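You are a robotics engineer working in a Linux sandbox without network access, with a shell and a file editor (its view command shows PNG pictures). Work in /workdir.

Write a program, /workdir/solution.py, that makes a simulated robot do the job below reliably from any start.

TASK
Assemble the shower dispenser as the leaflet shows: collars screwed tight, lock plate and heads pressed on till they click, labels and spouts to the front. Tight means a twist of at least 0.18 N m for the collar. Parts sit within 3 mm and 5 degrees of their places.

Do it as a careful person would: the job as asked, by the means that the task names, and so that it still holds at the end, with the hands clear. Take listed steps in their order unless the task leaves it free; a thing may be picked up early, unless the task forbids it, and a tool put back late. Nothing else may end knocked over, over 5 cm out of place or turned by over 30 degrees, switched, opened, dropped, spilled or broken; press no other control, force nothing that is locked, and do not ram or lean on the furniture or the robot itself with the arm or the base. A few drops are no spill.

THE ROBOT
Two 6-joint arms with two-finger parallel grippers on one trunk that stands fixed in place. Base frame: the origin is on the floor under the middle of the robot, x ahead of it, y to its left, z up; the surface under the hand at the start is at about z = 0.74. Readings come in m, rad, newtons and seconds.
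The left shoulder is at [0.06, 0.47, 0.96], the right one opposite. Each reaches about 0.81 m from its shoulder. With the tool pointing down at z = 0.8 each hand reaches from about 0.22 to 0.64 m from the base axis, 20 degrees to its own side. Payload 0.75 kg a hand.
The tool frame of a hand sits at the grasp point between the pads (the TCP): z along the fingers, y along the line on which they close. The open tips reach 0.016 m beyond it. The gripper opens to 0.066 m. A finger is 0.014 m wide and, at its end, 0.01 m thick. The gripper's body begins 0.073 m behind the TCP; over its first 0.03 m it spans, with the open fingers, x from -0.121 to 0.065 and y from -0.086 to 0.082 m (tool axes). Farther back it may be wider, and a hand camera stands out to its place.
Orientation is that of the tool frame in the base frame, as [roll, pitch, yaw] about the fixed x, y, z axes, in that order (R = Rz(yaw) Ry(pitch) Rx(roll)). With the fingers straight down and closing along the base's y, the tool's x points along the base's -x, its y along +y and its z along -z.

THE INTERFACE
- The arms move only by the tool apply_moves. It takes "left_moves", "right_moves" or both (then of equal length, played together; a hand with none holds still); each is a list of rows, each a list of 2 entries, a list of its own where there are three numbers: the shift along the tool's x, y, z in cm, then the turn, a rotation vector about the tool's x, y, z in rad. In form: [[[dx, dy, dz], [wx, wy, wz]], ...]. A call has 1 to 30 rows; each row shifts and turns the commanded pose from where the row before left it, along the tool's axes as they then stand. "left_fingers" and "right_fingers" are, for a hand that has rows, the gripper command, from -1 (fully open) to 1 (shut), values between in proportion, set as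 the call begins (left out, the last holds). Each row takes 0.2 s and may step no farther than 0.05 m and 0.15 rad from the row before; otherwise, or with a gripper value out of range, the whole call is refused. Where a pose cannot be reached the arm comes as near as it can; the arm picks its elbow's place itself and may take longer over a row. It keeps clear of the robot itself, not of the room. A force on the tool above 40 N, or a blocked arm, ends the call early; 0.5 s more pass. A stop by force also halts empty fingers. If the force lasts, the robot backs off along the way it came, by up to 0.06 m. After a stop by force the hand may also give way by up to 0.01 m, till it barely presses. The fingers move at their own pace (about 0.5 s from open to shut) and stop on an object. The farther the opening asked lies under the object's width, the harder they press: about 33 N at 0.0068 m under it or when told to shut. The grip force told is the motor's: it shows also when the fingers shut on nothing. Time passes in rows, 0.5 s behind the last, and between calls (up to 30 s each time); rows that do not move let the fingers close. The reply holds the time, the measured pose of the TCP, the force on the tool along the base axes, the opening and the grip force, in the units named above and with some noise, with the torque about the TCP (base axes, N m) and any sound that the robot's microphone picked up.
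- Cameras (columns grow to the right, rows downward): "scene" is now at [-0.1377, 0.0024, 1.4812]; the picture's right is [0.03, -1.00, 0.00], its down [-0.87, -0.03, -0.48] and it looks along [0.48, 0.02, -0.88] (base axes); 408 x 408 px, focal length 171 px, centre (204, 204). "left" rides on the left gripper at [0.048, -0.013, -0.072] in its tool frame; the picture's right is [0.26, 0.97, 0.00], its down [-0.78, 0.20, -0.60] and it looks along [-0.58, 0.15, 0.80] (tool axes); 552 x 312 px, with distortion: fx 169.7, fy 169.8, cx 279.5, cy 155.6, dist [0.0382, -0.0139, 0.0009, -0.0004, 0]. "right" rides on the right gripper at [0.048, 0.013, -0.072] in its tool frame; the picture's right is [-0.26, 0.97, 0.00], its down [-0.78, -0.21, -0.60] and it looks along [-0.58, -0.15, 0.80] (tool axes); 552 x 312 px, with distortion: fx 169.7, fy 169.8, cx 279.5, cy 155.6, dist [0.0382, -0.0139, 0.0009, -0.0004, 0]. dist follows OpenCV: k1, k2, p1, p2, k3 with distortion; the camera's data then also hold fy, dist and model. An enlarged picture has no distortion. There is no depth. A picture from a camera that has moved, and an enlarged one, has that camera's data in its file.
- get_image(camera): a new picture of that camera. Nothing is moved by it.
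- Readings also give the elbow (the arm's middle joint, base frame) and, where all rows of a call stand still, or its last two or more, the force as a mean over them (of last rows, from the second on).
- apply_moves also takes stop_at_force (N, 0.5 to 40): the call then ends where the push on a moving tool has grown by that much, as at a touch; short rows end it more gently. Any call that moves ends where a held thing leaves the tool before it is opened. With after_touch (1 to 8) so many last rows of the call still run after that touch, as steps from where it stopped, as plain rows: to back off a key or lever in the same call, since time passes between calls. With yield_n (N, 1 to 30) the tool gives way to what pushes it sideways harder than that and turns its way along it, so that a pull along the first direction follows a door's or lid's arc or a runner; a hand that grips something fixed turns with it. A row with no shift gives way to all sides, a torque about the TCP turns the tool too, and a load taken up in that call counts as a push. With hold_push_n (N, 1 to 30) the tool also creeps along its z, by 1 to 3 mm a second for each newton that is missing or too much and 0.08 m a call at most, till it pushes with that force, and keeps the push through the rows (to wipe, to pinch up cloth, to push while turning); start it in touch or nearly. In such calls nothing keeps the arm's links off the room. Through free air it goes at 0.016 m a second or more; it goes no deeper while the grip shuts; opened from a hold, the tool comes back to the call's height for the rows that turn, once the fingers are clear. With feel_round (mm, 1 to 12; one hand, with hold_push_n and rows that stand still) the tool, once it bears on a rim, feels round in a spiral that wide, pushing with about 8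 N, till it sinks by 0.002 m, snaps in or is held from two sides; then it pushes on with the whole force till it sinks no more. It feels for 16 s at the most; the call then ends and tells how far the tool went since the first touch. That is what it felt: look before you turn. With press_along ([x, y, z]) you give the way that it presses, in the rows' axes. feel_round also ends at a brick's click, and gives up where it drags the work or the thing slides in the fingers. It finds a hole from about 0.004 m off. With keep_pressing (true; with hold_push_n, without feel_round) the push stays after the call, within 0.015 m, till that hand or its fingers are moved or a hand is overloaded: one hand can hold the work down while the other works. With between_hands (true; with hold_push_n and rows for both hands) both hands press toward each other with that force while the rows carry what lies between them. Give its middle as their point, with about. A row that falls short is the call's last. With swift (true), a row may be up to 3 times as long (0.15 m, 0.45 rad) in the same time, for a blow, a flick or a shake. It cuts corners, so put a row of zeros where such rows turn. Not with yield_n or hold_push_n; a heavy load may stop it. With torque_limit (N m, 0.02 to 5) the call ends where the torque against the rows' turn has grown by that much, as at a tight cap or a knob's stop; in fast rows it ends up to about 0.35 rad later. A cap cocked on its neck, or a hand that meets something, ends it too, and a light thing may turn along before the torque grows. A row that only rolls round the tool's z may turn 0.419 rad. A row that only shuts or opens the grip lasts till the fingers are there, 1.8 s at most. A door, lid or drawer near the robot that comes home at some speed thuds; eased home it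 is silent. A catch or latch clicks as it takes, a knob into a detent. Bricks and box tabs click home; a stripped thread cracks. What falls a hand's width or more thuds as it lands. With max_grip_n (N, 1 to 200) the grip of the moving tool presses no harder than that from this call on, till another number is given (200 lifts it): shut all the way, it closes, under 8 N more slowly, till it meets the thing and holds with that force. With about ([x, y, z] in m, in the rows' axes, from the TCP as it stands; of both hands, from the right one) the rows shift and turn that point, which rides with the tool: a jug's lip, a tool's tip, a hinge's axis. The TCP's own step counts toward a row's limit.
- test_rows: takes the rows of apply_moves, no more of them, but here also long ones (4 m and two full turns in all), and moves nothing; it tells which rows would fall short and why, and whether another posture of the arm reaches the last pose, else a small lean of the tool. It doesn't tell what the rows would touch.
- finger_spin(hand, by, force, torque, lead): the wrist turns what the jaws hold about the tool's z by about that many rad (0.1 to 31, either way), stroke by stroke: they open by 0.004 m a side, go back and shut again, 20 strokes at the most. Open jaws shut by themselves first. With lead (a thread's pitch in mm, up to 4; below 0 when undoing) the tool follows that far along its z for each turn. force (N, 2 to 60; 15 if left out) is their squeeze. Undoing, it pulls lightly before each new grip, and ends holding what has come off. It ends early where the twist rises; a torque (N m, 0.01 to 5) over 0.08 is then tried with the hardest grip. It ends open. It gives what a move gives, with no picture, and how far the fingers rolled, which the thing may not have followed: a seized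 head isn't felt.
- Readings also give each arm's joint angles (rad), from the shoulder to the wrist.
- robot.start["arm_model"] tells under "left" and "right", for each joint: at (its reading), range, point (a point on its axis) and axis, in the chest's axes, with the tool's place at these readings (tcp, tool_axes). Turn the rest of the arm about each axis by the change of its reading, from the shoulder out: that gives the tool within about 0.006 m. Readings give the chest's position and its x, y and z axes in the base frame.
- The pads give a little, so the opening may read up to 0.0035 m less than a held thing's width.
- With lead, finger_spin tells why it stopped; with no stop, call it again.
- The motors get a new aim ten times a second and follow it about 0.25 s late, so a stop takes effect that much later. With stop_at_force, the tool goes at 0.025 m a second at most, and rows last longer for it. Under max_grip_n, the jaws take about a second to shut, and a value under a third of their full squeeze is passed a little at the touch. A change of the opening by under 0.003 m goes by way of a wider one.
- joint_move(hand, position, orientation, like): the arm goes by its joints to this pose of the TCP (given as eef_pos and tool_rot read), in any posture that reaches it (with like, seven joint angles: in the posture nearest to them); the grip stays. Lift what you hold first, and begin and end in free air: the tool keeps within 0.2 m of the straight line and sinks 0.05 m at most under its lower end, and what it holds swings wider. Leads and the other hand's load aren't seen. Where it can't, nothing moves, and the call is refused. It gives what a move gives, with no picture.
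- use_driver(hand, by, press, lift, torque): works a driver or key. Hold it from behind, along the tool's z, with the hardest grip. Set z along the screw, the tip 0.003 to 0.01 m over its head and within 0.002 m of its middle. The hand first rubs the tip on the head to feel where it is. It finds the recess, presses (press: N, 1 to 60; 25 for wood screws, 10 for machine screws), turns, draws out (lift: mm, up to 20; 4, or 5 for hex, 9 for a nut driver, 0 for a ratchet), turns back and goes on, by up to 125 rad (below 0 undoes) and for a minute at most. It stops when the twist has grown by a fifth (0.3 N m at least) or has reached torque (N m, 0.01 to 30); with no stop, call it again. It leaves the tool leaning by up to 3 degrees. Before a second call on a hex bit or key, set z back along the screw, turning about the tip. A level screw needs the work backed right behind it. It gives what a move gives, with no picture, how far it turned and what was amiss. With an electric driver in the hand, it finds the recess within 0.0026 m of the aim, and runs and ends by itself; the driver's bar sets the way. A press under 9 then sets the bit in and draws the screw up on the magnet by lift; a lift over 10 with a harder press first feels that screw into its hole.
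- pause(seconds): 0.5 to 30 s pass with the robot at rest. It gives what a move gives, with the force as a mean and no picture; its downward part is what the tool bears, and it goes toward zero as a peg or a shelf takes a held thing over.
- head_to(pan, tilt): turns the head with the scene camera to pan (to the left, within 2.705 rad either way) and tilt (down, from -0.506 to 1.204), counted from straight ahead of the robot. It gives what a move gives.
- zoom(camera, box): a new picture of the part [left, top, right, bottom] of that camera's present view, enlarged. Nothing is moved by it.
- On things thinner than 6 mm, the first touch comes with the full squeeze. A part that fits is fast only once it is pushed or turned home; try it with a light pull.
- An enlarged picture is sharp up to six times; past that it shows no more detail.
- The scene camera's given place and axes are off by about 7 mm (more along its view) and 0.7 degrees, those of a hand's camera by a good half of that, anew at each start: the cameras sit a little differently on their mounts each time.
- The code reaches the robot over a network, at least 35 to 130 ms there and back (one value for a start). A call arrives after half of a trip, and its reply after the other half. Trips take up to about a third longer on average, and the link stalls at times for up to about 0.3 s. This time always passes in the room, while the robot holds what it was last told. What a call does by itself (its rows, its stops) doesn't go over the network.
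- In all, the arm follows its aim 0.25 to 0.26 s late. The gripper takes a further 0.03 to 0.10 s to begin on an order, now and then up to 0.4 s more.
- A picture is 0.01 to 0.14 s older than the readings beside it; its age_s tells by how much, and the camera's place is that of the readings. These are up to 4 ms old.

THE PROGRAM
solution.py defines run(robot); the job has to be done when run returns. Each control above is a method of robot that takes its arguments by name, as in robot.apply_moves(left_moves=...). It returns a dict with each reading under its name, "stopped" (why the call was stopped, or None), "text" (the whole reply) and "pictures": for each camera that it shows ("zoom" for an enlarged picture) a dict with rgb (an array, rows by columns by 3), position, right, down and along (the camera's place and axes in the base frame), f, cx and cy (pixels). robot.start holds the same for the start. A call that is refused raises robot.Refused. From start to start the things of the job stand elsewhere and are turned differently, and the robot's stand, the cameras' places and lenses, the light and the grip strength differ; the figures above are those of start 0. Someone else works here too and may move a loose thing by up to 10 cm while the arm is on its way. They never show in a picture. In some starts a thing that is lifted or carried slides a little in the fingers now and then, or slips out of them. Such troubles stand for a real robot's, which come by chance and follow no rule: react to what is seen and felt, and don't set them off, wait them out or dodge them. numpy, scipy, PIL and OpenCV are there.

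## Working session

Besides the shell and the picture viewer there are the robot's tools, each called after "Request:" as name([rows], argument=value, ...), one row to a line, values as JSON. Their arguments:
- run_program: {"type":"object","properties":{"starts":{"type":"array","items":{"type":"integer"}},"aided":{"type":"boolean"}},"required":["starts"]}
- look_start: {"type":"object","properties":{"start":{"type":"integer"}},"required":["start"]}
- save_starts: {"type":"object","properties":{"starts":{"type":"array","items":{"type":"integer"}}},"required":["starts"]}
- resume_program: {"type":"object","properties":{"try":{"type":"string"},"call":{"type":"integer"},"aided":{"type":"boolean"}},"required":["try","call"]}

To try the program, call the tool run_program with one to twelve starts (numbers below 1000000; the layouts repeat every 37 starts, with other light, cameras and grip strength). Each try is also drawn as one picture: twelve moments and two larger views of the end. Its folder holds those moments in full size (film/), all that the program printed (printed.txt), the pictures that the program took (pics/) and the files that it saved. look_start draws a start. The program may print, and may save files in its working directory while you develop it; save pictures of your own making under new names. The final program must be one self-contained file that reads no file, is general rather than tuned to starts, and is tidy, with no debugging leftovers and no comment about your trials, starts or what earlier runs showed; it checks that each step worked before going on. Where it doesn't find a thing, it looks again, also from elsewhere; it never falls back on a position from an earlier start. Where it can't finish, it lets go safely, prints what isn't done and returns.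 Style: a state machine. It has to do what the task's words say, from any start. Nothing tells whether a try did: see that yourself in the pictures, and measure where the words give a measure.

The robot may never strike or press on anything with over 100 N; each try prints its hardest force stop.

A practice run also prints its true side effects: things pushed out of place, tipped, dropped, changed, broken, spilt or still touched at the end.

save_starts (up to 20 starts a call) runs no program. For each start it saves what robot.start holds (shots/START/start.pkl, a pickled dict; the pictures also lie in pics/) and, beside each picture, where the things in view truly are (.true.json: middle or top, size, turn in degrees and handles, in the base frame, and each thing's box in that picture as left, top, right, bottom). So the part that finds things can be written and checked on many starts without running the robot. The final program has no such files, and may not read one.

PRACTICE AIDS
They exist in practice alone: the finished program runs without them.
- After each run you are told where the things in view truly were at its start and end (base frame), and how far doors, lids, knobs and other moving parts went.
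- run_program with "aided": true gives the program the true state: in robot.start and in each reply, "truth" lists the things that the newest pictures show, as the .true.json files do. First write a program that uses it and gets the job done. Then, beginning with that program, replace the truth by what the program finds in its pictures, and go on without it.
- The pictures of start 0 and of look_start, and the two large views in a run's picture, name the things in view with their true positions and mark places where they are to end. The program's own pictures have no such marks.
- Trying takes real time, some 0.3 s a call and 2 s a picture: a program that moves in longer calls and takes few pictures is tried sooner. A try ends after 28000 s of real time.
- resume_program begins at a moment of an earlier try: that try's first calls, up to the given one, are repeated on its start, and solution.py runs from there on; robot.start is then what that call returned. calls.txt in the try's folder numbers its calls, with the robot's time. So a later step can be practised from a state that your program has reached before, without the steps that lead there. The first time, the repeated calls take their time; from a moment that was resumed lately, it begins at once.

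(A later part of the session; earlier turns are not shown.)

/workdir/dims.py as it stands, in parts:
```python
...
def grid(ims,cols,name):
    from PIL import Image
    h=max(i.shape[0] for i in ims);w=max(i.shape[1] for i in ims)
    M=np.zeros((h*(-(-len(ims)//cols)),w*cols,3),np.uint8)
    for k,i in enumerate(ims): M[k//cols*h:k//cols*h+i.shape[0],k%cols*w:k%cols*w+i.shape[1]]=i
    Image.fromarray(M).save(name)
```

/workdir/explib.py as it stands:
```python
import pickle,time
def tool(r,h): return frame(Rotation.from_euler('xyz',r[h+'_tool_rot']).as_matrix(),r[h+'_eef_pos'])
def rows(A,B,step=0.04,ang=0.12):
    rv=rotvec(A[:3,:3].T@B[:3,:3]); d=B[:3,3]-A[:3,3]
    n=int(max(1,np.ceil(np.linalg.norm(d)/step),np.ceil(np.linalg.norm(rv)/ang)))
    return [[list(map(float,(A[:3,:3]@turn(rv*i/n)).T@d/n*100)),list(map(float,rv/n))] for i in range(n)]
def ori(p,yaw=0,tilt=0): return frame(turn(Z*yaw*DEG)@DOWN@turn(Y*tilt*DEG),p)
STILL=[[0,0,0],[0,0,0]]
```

```bash
cd /workdir && cat dims.py D.json t8.py
```

```text
# parametrised models for measuring
exec(open('/workdir/src/a_geom.py').read()); exec(open('/workdir/src/b_view.py').read())
D=dict(base_h=5.,wx=28.,wy=91.,wh=26.,ix=25.7,iy=25.7,pitch=62.,post_y=108.,post_r=6.,post_h=103.,pin_r=2.8,pin_h=108.,pin_t=1.5,
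 mat=4.,bx0=-85.,bx1=225.,by=390.,rx=25.,ry=100.,rt=8.,rh=94.,rcx=170.,rcy=240.,leg=8.,
 sy=65.,sw=4.,sx=30.,sh=14.,hole_r=17.,small_r=3.2,px=23.,py=119.,
 fl_r=11.5,fl_h=2.,up_r=5.5,up_h=20.,st_r=3.5,top=32.,body_r=6.5,body_l=30.,cone_l=40.,tube_r=2.,
 col_r=15.,col_h=16.,col_i=6.2,
 cap_r=12.5,cap_0=10.,cap_1=21.,cap_f=1.5,hub_r=8.,sp_w=4.,sp_0=13.,sp_1=20.,sp_l=40.5,sp_f=1.5,peg_r=8.,peg_h=12.,peg_x=160.,
 b_w=25.,b_h=94.,b_f=3.,n_r=12.,n_i=8.,n_h=106.)
def board(d):
    s=Shape(3.0); g=lambda k:d[k]
    s.box((-35,-120,0),(35,120,g('base_h')),edges='t')
    s.box((-g('wx'),-g('wy'),g('base_h')),(g('wx'),g('wy'),g('wh')),edges='tv')
    for k in(-1,0,1):
        y=k*g('pitch')
        for sg in(-1,1):
            s.line((sg*g('ix'),y-g('iy'),g('wh')),(sg*g('ix'),y+g('iy'),g('wh')))
            s.line((-g('ix'),y+sg*g('iy'),g('wh')),(g('ix'),y+sg*g('iy'),g('wh')))
    for sg in(-1,1):
        s.drum(0,sg*g('post_y'),g('post_r'),g('base_h'),g('post_h'),edges='tv')
        s.drum(0,sg*g('post_y'),g('pin_r'),g('post_h'),g('pin_h'),edges='v')
        s.drum(0,sg*g('post_y'),g('pin_r'),g('pin_h'),112,top=g('pin_t'),edges='tv')
        s.box((165-g('sx'),-30+sg*g('sy')-g('sw'),0),(165+g('sx'),-30+sg*g('sy')+g('sw'),g('sh')),edges='tv')
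        a,b=sorted([g('rcy')+sg*g('ry'),g('rcy')+sg*(g('ry')-g('leg'))])
        s.box((g('rcx')-g('rx'),a,0),(g('rcx')+g('rx'),b,g('rh')-g('rt')),edges='v')
    s.box((g('rcx')-g('rx'),g('rcy')-g('ry'),g('rh')-g('rt')),(g('rcx')+g('rx'),g('rcy')+g('ry'),g('rh')),edges='tb')
    m=g('mat'); c=[(g('bx0')+m,-g('by')+m,0),(g('bx1')-m,-g('by')+m,0),(g('bx1')-m,g('by')-m,0),(g('bx0')+m,g('by')-m,0)]
    for i in range(4): s.line(c[i],c[(i+1)%4],pitch=6)
    for y in(-215,-275,-335): s.drum(g('peg_x'),y,g('peg_r'),0,g('peg_h'),edges='tv')
    return s
def plate(d):
    s=Shape(2.5); g=lambda k:d[k]
    s.box((-g('px'),-g('py'),0),(g('px'),g('py'),5))
    for k in(-1,0,1): s.ring(0,k*g('pitch'),5,g('hole_r'),out=-1)
    for k in(-1,1): s.ring(0,k*g('post_y'),5,g('small_r'),out=-1)
    return s
def pump(d):
    s=Shape(1.5); g=lambda k:d[k]
    s.drum(0,0,g('fl_r'),0,g('fl_h'),edges='tb'); s.drum(0,0,g('up_r'),g('fl_h'),g('up_h'),edges='tv'); s.drum(0,0,g('st_r'),g('up_h'),g('top'),edges='tv',radius=0.7)
    s.drum(0,0,g('body_r'),-g('body_l'),0,edges='v'); s.drum(0,0,g('tube_r'),-g('cone_l'),-g('body_l'),top=g('body_r'),edges='v'); s.drum(0,0,g('tube_r'),-88,-g('cone_l'),edges='v')
    return s
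def collar(d):
    s=Shape(1.5); g=lambda k:d[k]
    s.drum(0,0,g('col_r'),0,g('col_h')); s.ring(0,0,g('col_h'),g('col_i'),out=-1); return s
def head(d):
    s=Shape(1.5); g=lambda k:d[k]
    s.drum(0,0,g('cap_r'),g('cap_0'),g('cap_1'),radius=g('cap_f')); s.drum(0,0,g('hub_r'),0,g('cap_0'),edges='bv')
    s.box((-g('sp_l'),-g('sp_w'),g('sp_0')),(-10,g('sp_w'),g('sp_1')),radius=g('sp_f')); return s
def bottle(d):
    s=Shape(2.5); g=lambda k:d[k]
    s.box((-g('b_w'),-g('b_w'),0),(g('b_w'),g('b_w'),g('b_h')),radius=g('b_f'))
    s.drum(0,0,g('n_r'),g('b_h'),g('n_h'),edges='tv'); s.ring(0,0,g('n_h'),g('n_i'),out=-1); return s
MAKERS=dict(board=board,plate=plate,pump=pump,collar=collar,head=head,bottle=bottle)
def things(B,truth):
    O=shift(B[0],B[1],0.75)
    out=[('board',O),('plate',O@shift(.165,-.03,.014))]+[('pump',O@shift(.17,y,.094)) for y in(.18,.24,.30)]
    for t in truth:
        c=np.array(t['centre'])
        if t['name']=='collar' and t['yaw']==-90: out.append(('collar',shift(c[0],c[1],.75)))
        if t['name']=='pump head' and t['yaw']==-90 and c[2]>.77: out.append(('head',shift(B[0]+.16,c[1],.762)))
        if 'bottle' in t['name'] and t['tilt']==0: out.append(('bottle',shift(c[0],c[1],c[2]-.053)@spin(Z,t['yaw']*DEG)))
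    return out
def draw(view,items,scale=2,blockers=()):
    im=cv2.resize(view.rgb,None,fx=scale,fy=scale,interpolation=cv2.INTER_CUBIC)
    for k,(shape,pose) in enumerate(items):
        idx=visible_edges(view,pose,shape,[(s,p,-0.3*MM) for j,(s,p) in enumerate(items) if j!=k]+list(blockers),most=3000)
        if not len(idx): continue
        P,T,_=shape.outline(inv(pose)[:3,3],idx)
        for u,v in (view.pixels(carry(pose,P))+0.5)*scale-0.5: cv2.circle(im,(int(round(u*16)),int(round(v*16))),14,(255,0,0),-1,cv2.LINE_AA,4)
    return im
def grid(ims,cols,name):
    from PIL import Image
    h=max(i.shape[0] for i in ims);w=max(i.shape[1] for i in ims)
    M=np.zeros((h*(-(-len(ims)//cols)),w*cols,3),np.uint8)
    for k,i in enumerate(ims): M[k//cols*h:k//cols*h+i.shape[0],k%cols*w:k%cols*w+i.shape[1]]=i
    Image.fromarray(M).save(name)
{"base_h": 7.006687639404701, "wx": 28.858283431919567, "wy": 94.03120163869868, "wh": 31.549105570417865, "ix": 25.77967533547917, "iy": 25.52994406315406, "pitch": 64.07235760915674, "post_y": 108.06553867851686, "post_r": 5.885078563864638, "post_h": 100.91820452795139, "pin_r": 2.8517101168096333, "pin_h": 108.00040225223617, "pin_t": 1.3136484113040376, "mat": 5.990576923820308, "bx0": -85.0, "bx1": 225.0, "by": 390.0, "rx": 24.92432485803907, "ry": 94.54804769510878, "rt": 7.251932803113784, "rh": 94.0, "rcx": 169.98929991677986, "rcy": 240.11316418997745, "leg": 7.1835876560601974, "sy": 70.07886914236923, "sw": 4.928885872339334, "sx": 34.8484951993771, "sh": 13.576562744080059, "hole_r": 17.030284236647223, "small_r": 3.129558141087162, "px": 23.0, "py": 119.0, "fl_r": 11.573972404240294, "fl_h": 2.2509829169302433, "up_r": 5.972432424703031, "up_h": 19.31888162875981, "st_r": 3.7098477635557763, "top": 32.0, "body_r": 4.989339509540304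, "body_l": 29.999557507917633, "cone_l": 39.99229566629004, "tube_r": 2.565562042914287, "col_r": 16.034602393270784, "col_h": 16.0, "col_i": 5.693145958851894, "cap_r": 12.135510472995612, "cap_0": 9.632032909824742, "cap_1": 21.0, "cap_f": 1.3780887995282012, "hub_r": 7.588286938786404, "sp_w": 3.9155603521708264, "sp_0": 13.177433454368348, "sp_1": 19.975362972166057, "sp_l": 39.48456891045122, "sp_f": 0.7013983105588675, "peg_r": 8.65444769888227, "peg_h": 12.401048045778785, "peg_x": 160.0, "b_w": 25.0, "b_h": 92.47611913564748, "b_f": 4.921047649572105, "n_r": 11.854120844257674, "n_i": 8.076575254221604, "n_h": 106.0}from dims import *
import pickle,sys
exec(open('explib.py').read())
d=pickle.load(open('runs/008_start0/log.pkl','rb'))
L=d['log']
F=dict(a0=5.1,a1=17.2,t0=1.5,t1=17.5,za=-3.2,h1=7.8,y0=0.2,y1=4.5)
ZB=-34.
def finger(F,s):
    sh=Shape(1.0); g=F
    a0,a1,t0,t1,y0,y1=g['a0'],g['a1'],g['t0'],g['t1'],g['y0'],g['y1']
    side=unit(vec(16-ZB,0,a1-a0)); back=unit(vec(0,s*(16-ZB),t1-t0)); inner=-s*Y
    for k in(-1,1):
        n=side*[k,1,1]
        sh.line((k*a0,s*y0,16),(k*a1,s*y1,ZB),inner,n)
        sh.line((k*a0,s*(y0+t0),16),(k*a1,s*(y1+t1),ZB),back,n)
        ya=y0+(y1-y0)*(16-g['za'])/(16-ZB)
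        sh.line((0,s*ya,g['za']),(k*g['h1'],s*y1,ZB),inner,inner)
    sh.line((-a0,s*y0,16),(a0,s*y0,16),inner,Z,pitch=0.5)
    sh.solid([(k*a,s*y,z) for k in(-1,1) for a,y,z in((a0,y0,16),(a0,y0+t0,16),(a1,y1,ZB),(a1,y1+t1,ZB))])
    return sh
obs=[(l[1],l[2][l[1]+'_width'],View(p),inv(tool(l[2],l[1]))) for l in L[:10] for p in l[3] if l[2][l[1]+'_width']>0.01]
H={h:[T@v.told for hh,w,v,T in obs if hh==h][0] for h in('left','right')}; H0=dict(H)
H['right']=shift(-.0045,-.0045,.0043)@H['right']
# left: coarse search
from bundle import tensor
best=[]
h,w,v,_=[o for o in obs if o[0]=='left'][3]; tn=tensor(v,3)
import itertools
for dx in itertools.product(np.arange(-8,9,1.),repeat=3):
    C=shift(*np.array(dx)*MM)@H['left']; sc=0
    if not best:
        PT=[finger(F,s).outline(carry(shift(y=-s*w/2),C[:3,3]))[:2] for s in(-1,1)]
        P=np.vstack([p+s*Y*w/2 for (p,t),s in zip(PT,(-1,1))]);T=np.vstack([t for p,t in PT]); k=v.shows(carry(inv(H['left']),P))&(P[:,2]>-.01);P=P[k];T=T[k]
        n=v.normals(carry(inv(C),P),T@C[:3,:3]); n2=np.c_[n[:,0]**2-n[:,1]**2,2*n[:,0]*n[:,1]]
    best.append(((View.sample(tn,v.pixels(carry(inv(C),P)))*n2).sum(1).mean(),dx))
print(max(best)); H['left']=shift(*np.array(max(best)[1])*MM)@H['left']
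keys=list(F)
for it,reach in enumerate([8,8,6,6,5,5,5,4,4,4,4,4,3,3,3,3,3,3,3,3,2,2,2,2,2,2]):
    N=len(keys)+12; A=np.zeros((N,N));b=np.zeros(N);rs=[]
    for h,w,v,_ in obs:
        for s in(-1,1):
            sh=finger(F,s); pose=inv(H[h])@shift(y=s*w/2); eye=inv(pose)[:3,3]
            ix=visible_edges(v,pose,sh,[(finger(F,-s),inv(H[h])@shift(y=-s*w/2),1e-3)])
            if len(ix)<3: continue
            P,t,_=sh.outline(eye,ix); Q=carry(pose,P); uv=v.pixels(Q); nr=v.normals(Q,t@pose[:3,:3].T)
            rc=reach*(v.f[0]/170)**.5
            off,cl=v.find_edges(uv,nr,rc); wt=cl/(1+(off/(rc/3))**2)**2*(P[:,2]>-0.025)
            dQ=np.stack([((v.pixels(Q+1e-6*e)-uv)*nr).sum(1)/1e-6 for e in np.eye(3)],1)
            J=np.zeros((len(ix),N)); o=len(keys)+6*(h=='right'); J[:,o:o+6]=-np.c_[dQ,np.cross(Q,dQ)]
            for ki,k in enumerate(keys):
                F2=dict(F);F2[k]+=1e-4
                J[:,ki]=((carry(pose,finger(F2,s).outline(eye,ix)[0])-Q)*dQ).sum(1)/1e-4
            A+=J.T@(J*wt[:,None]); b+=J.T@(wt*off); rs.append(np.abs(off[(cl>.5)&(wt>0)]))
    for k,h in enumerate(('left','right')):
        o=len(keys)+6*k; pw=np.r_[[1e3]*3,[1/(0.3*DEG)**2*3]*3]; A[o:o+6,o:o+6]+=np.diag(pw); b[o:o+6]+=pw*gap(H[h],H0[h])
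    A[:len(keys),:len(keys)]+=np.eye(len(keys))*1
    x=np.linalg.solve(A,b)
    for k,dx in zip(keys,x): F[k]+=dx
    for k,h in enumerate(('left','right')): H[h]=H[h]@nudge(x[len(keys)+6*k:][:6])
    print(it,np.median(np.concatenate(rs)).round(3),{k:round(float(v),2) for k,v in F.items()})
for h in H: print(h,gap(H0[h],H[h])*[1e3,1e3,1e3,57.3,57.3,57.3])
ims=[]
for i in(0,1,4,5,9,13):
    h,w,v,_=obs[i]; v.rgb=(255*(v.rgb/255.)**.55).astype(np.uint8)
    ims.append(draw(v,[(finger(F,s),inv(H[h])@shift(y=s*w/2)) for s in(-1,1)],1.4))
grid(ims,2,'v/a.png')
pickle.dump(H,open('H0.pkl','wb'))
# camera offsets over many starts
res=[]
for st in range(0,40,2):
    r=pickle.load(open(f'shots/{st}/start.pkl','rb'))
    for h in('left','right'):
        v=View(r['pictures'][h]); w=r[h+'_width']; C0=inv(tool(r,h))@v.told; tn=tensor(v,1.5)
        PT=[finger(F,s).outline(carry(shift(y=-s*w/2),C0[:3,3]))[:2] for s in(-1,1)]
        P=np.vstack([p+s*Y*w/2 for (p,t),s in zip(PT,(-1,1))]);T=np.vstack([t for p,t in PT]); k=v.shows(carry(inv(C0),P))&(P[:,2]>-.025);P=P[k][::2];T=T[k][::2]
        n=v.normals(carry(inv(C0),P),T@C0[:3,:3]); n2=np.c_[n[:,0]**2-n[:,1]**2,2*n[:,0]*n[:,1]]
        G=np.array(list(itertools.product(np.arange(-10,11,1.),repeat=3)))*MM
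        sc=(View.sample(tn,v.pixels(carry(inv(C0),P[None]-G[:,None])))*n2).sum(2).mean(1)
        res.append(G[sc.argmax()]*1e3); print(st,h,res[-1],sc.max().round(2),end='; ')
print(); print(np.mean(res,0),np.std(res,0),np.mean(res[::2],0),np.mean(res[1::2],0))
```

```bash
cd /workdir && cat bundle.py | head -40; cat > t1.py <<'E'
from dims import *
import pickle
d=pickle.load(open('runs/013_start45/log.pkl','rb'))
L=d['log']
print([(l['cam'],l['tag'],l['pic']['rgb'].shape) for l in L])
print(d['truth'][:3])
ims=[l['pic']['rgb'] for l in L if l['cam']!='scene']
grid(ims,3,'v/a.png')
ims=[l['pic']['rgb'] for l in L if l['cam']=='scene']
grid(ims,4,'v/b.png')
E
python3 t1.py; python3 lay.py | head -50
```

```text
from dims import *
import pickle,sys,json,os
def tensor(view,blur):
    gx=cv2.Sobel(view.tone,cv2.CV_32F,1,0,scale=1/8);gy=cv2.Sobel(view.tone,cv2.CV_32F,0,1,scale=1/8)
    a,b,c=(gx*gx).sum(2),(gx*gy).sum(2),(gy*gy).sum(2)
    k=1/(a+c+0.05**2)
    return cv2.GaussianBlur(np.dstack([(a-c)*k,2*b*k]),(0,0),blur)
logs=[pickle.load(open(f'runs/006_start{s}/log.pkl','rb')) for s in(0,20)]
masks={}
for h in('left','right'):
    ims=np.array([l['pic']['rgb'].max(2) for d in logs for l in d['log'] if l['cam']==h and l['kind']=='full'])
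    m=(np.percentile(ims,92,axis=0)<85).astype(np.uint8); m=cv2.morphologyEx(m,cv2.MORPH_OPEN,np.ones((5,5))); m[:95]=0
    masks[h]=cv2.dilate(m,np.ones((7,7))).astype(np.float32)
groups=[]
for di,d in enumerate(logs):
    th=things(d['B'],d['start']['truth']); G={}
    for i,l in enumerate(d['log']):
        g=G.setdefault(l['group'],dict(views=[],th=th,cam=l['cam'],read=l['read'],id=(di,i),B=d['B'])); g['views'].append(View(l['pic']))
    groups+=G.values()
def vis(g,v,S,most=400):
    items=[(S[n],inv(g['C'])@T) for n,T in g['th']]; out=[]
    for k,(s,p) in enumerate(items):
        idx=visible_edges(v,p,s,[(a,b,0.5*MM) for j,(a,b) in enumerate(items) if j!=k and (j==0 or np.linalg.norm(b[:3,3]-p[:3,3])<.2 or k==0 and g['th'][j][0] in('bottle','plate'))],most)
        if len(idx) and g['cam']!='scene':
            P,_,_=s.outline(inv(p)[:3,3],idx)
            idx=idx[View.sample(masks[g['cam']],g['views'][0].pixels(carry(p,P)))<0.1]
        out.append(idx)
    return out
if __name__=='__main__':
    if os.path.exists('D.json'): D.update(json.load(open('D.json')))
    S={k:m(D) for k,m in MAKERS.items()}
    if os.path.exists('C.pkl'):
        for g,C in zip(groups,pickle.load(open('C.pkl','rb'))): g['C']=C
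    else:
      for g in groups:
        v=g['views'][0] if g['cam']!='scene' else g['views'][1]; g['C']=v.told.copy()
        piv=shift(*g['read'][g['cam']+'_eef_pos']) if g['cam']!='scene' else shift(*v.told[:3,3])
        rng=np.random.default_rng(0)
        for blur,ang,tr in((4,3,4),(2.5,1.2,3),(1.5,.6,2),(1.0,.3,1)):
            if g['cam']=='scene': ang/=4
[('scene', 'full', (408, 408, 3)), ('scene', 'half', (408, 408, 3)), ('scene', 'tile', (408, 408, 3)), ('scene', 'tile', (408, 408, 3)), ('scene', 'tile', (408, 408, 3)), ('scene', 'tile', (408, 408, 3)), ('scene', 'tile', (408, 408, 3)), ('scene', 'tile', (408, 408, 3)), ('left', 'look', (312, 552, 3)), ('left', 'own', (315, 552, 3)), ('left', 'own', (315, 552, 3)), ('left', 'look', (312, 552, 3)), ('left', 'look', (312, 552, 3)), ('right', 'look', (312, 552, 3)), ('right', 'own', (315, 552, 3)), ('right', 'own', (315, 552, 3)), ('right', 'look', (312, 552, 3)), ('right', 'look', (312, 552, 3))]
[{'name': 'shampoo bottle', 'centre': [0.486, 0.35, 0.803], 'size': [0.05, 0.05, 0.106], 'yaw': 162.0, 'tilt': 0, 'foot_top_z': [0.75, 0.856]}, {'name': 'pump', 'centre': [0.565, 0.39, 0.816], 'size': [0.023, 0.023, 0.12], 'yaw': -90.0, 'tilt': 0, 'foot_top_z': [0.756, 0.876]}, {'name': 'conditioner bottle', 'centre': [0.671, 0.112, 0.772], 'size': [0.05, 0.05, 0.106], 'yaw': 89.0, 'tilt': 82, 'foot_top_z': [0.74, 0.804]}]
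== 0 bracket [0.295, -0.01, 0.806] -90.0 L [0.2735, 0.0939, 1.0574] R [0.3683, -0.196, 1.0245] n 16
     body wash bottle (0.249, 0.365, 0.803) rel [-0.046, 0.375] 38.0 0 
     conditioner bottle (0.334, 0.373, 0.803) rel [0.039, 0.383] 80.0 0 
     leaflet [0.413, 0.032] -98.0
     pump head (0.478, -0.24, 0.758) rel [0.183, -0.23] 104.0 21 
     shampoo bottle (0.586, 0.184, 0.765) rel [0.291, 0.194] -156.0 90 
== 1 bracket [0.345, -0.06, 0.806] -90.0 L [0.3443, 0.0727, 1.0365] R [0.3327, -0.2535, 1.0959] n 15
     body wash bottle (0.267, 0.232, 0.803) rel [-0.078, 0.292] 12.0 0 
     collar (0.327, -0.317, 0.758) rel [-0.018, -0.257] 38.0 0 
     conditioner bottle (0.44, 0.076, 0.803) rel [0.095, 0.136] 80.0 0 
     shampoo bottle (0.329, 0.112, 0.803) rel [-0.016, 0.172] 126.0 0 
== 2 bracket [0.345, 0.09, 0.806] -90.0 L [0.3585, 0.2909, 1.065] R [0.3437, -0.0797, 1.0215] n 15
     body wash bottle (0.628, 0.292, 0.765) rel [0.283, 0.202] -60.0 90 
     conditioner bottle (0.261, 0.049, 0.803) rel [-0.084, -0.041] -44.0 0 
     shampoo bottle (0.49, 0.471, 0.803) rel [0.145, 0.381] 96.0 0 
== 3 bracket [0.395, -0.06, 0.806] -90.0 L [0.273, 0.6281, 1.0019] R [0.348, -0.2305, 1.0503] n 13
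     body wash bottle (0.389, 0.236, 0.803) rel [-0.006, 0.296] 40.0 0 
     collar (0.377, -0.254, 0.758) rel [-0.018, -0.194] -82.0 0 
     conditioner bottle (0.506, 0.134, 0.803) rel [0.111, 0.194] -11.0 0 
     pump head (0.56, -0.412, 0.76) rel [0.165, -0.352] -70.0 0 
     shampoo bottle (0.7, 0.247, 0.765) rel [0.305, 0.307] 119.0 90 
     yellow cloth (0.469, 0.465, 0.746) rel [0.074, 0.525] None None {'name': 'yellow cloth', 'centre': [0.469, 0.465, 0.746], 'corners': [[0.61, 0.383, 0.743], [0.602, 0.51, 0.745], [0.34, 0.55, 0.756], [0.361, 0.361, 0.743]], 'top_z': 0.759, 'box': [563, 46, 598, 123]}
== 4 bracket [0.295, 0.09, 0.806] -90.0 L [0.3089, 0.173, 1.0574] R [0.3468, -0.0593, 1.0284] n 16
     body wash bottle (0.265, 0.452, 0.803) rel [-0.03, 0.362] -136.0 0 
     collar (0.31, -0.102, 0.758) rel [0.015, -0.192] 122.0 0 
     conditioner bottle (0.408, 0.424, 0.803) rel [0.113, 0.334] 109.0 0 
     leaflet [0.38, 0.048] -83.0
     shampoo bottle (0.37, 0.267, 0.803) rel [0.075, 0.177] 155.0 0 
== 5 bracket [0.395, 0.04, 0.806] -90.0 L [0.3168, 0.1565, 1.0287] R [0.2731, -0.0929, 1.0654] n 15
     body wash bottle (0.349, 0.391, 0.803) rel [-0.046, 0.351] -69.0 0 
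     collar (0.375, -0.163, 0.758) rel [-0.02, -0.203] -63.0 0 
     collar (0.394, -0.225, 0.758) rel [-0.001, -0.265] -100.0 0 
     conditioner bottle (0.48, 0.335, 0.803) rel [0.085, 0.295] 137.0 0 
     shampoo bottle (0.334, 0.243, 0.803) rel [-0.061, 0.203] 171.0 0 
== 6 bracket [0.395, 0.09, 0.806] -90.0 L [0.3703, 0.2708, 1.0666] R [0.3483, -0.0501, 1.0122] n 15
     body wash bottle (0.668, 0.258, 0.777) rel [0.273, 0.168] -178.0 75 
     collar (0.372, -0.163, 0.758) rel [-0.023, -0.253] 120.0 0 
     collar (0.378, -0.106, 0.758) rel [-0.017, -0.196] -176.0 0 
     conditioner bottle (0.479, -0.029, 0.803) rel [0.084, -0.119] 81.0 0 
     shampoo bottle (0.501, 0.301, 0.803) rel [0.106, 0.211] 142.0 0 
== 7 bracket [0.395, -0.01, 0.806] -90.0 L [0.3142, 0.1617, 1.0523] R [0.3171, -0.1554, 1.0549] n 15
     body wash bottle (0.376, 0.166, 0.803) rel [-0.019, 0.176] 43.0 0 
     collar (0.371, -0.258, 0.758) rel [-0.024, -0.248] 151.0 0 
     conditioner bottle (0.475, 0.189, 0.803) rel [0.08, 0.199] 130.0 0 
     pump head (0.555, -0.273, 0.761) rel [0.16, -0.263] 77.0 13 
     shampoo bottle (0.443, 0.345, 0.803) rel [0.048, 0.355] 104.0 0 
== 8 bracket [0.395, 0.09, 0.806] -90.0 L [0.2748, 0.7603, 0.9911] R [0.3444, -0.0728, 0.968] n 14
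     body wash bottle (0.358, 0.37, 0.803) rel [-0.037, 0.28] -50.0 0 
     collar (0.402, -0.236, 0.758) rel [0.007, -0.326] 87.0 0 
     conditioner bottle (0.671, 0.112, 0.772) rel [0.276, 0.022] 89.0 82 Traceback (most recent call last):
  File "/workdir/lay.py", line 20, in <module>
    print('    ',n,c,'rel',r,t.get('yaw'),t.get('tilt'), t if 'yaw' not in t else '') if n!='leaflet' else print('     leaflet',r,t.get('yaw'))
    ~~~~~^^^^^^^^^^^^^^^^^^^^^^^^^^^^^^^^^^^^^^^^^^^^^^^^^^^^^^^^^^^^^^^^^^^^^^^^^^^^
BrokenPipeError: [Errno 32] Broken pipe
```

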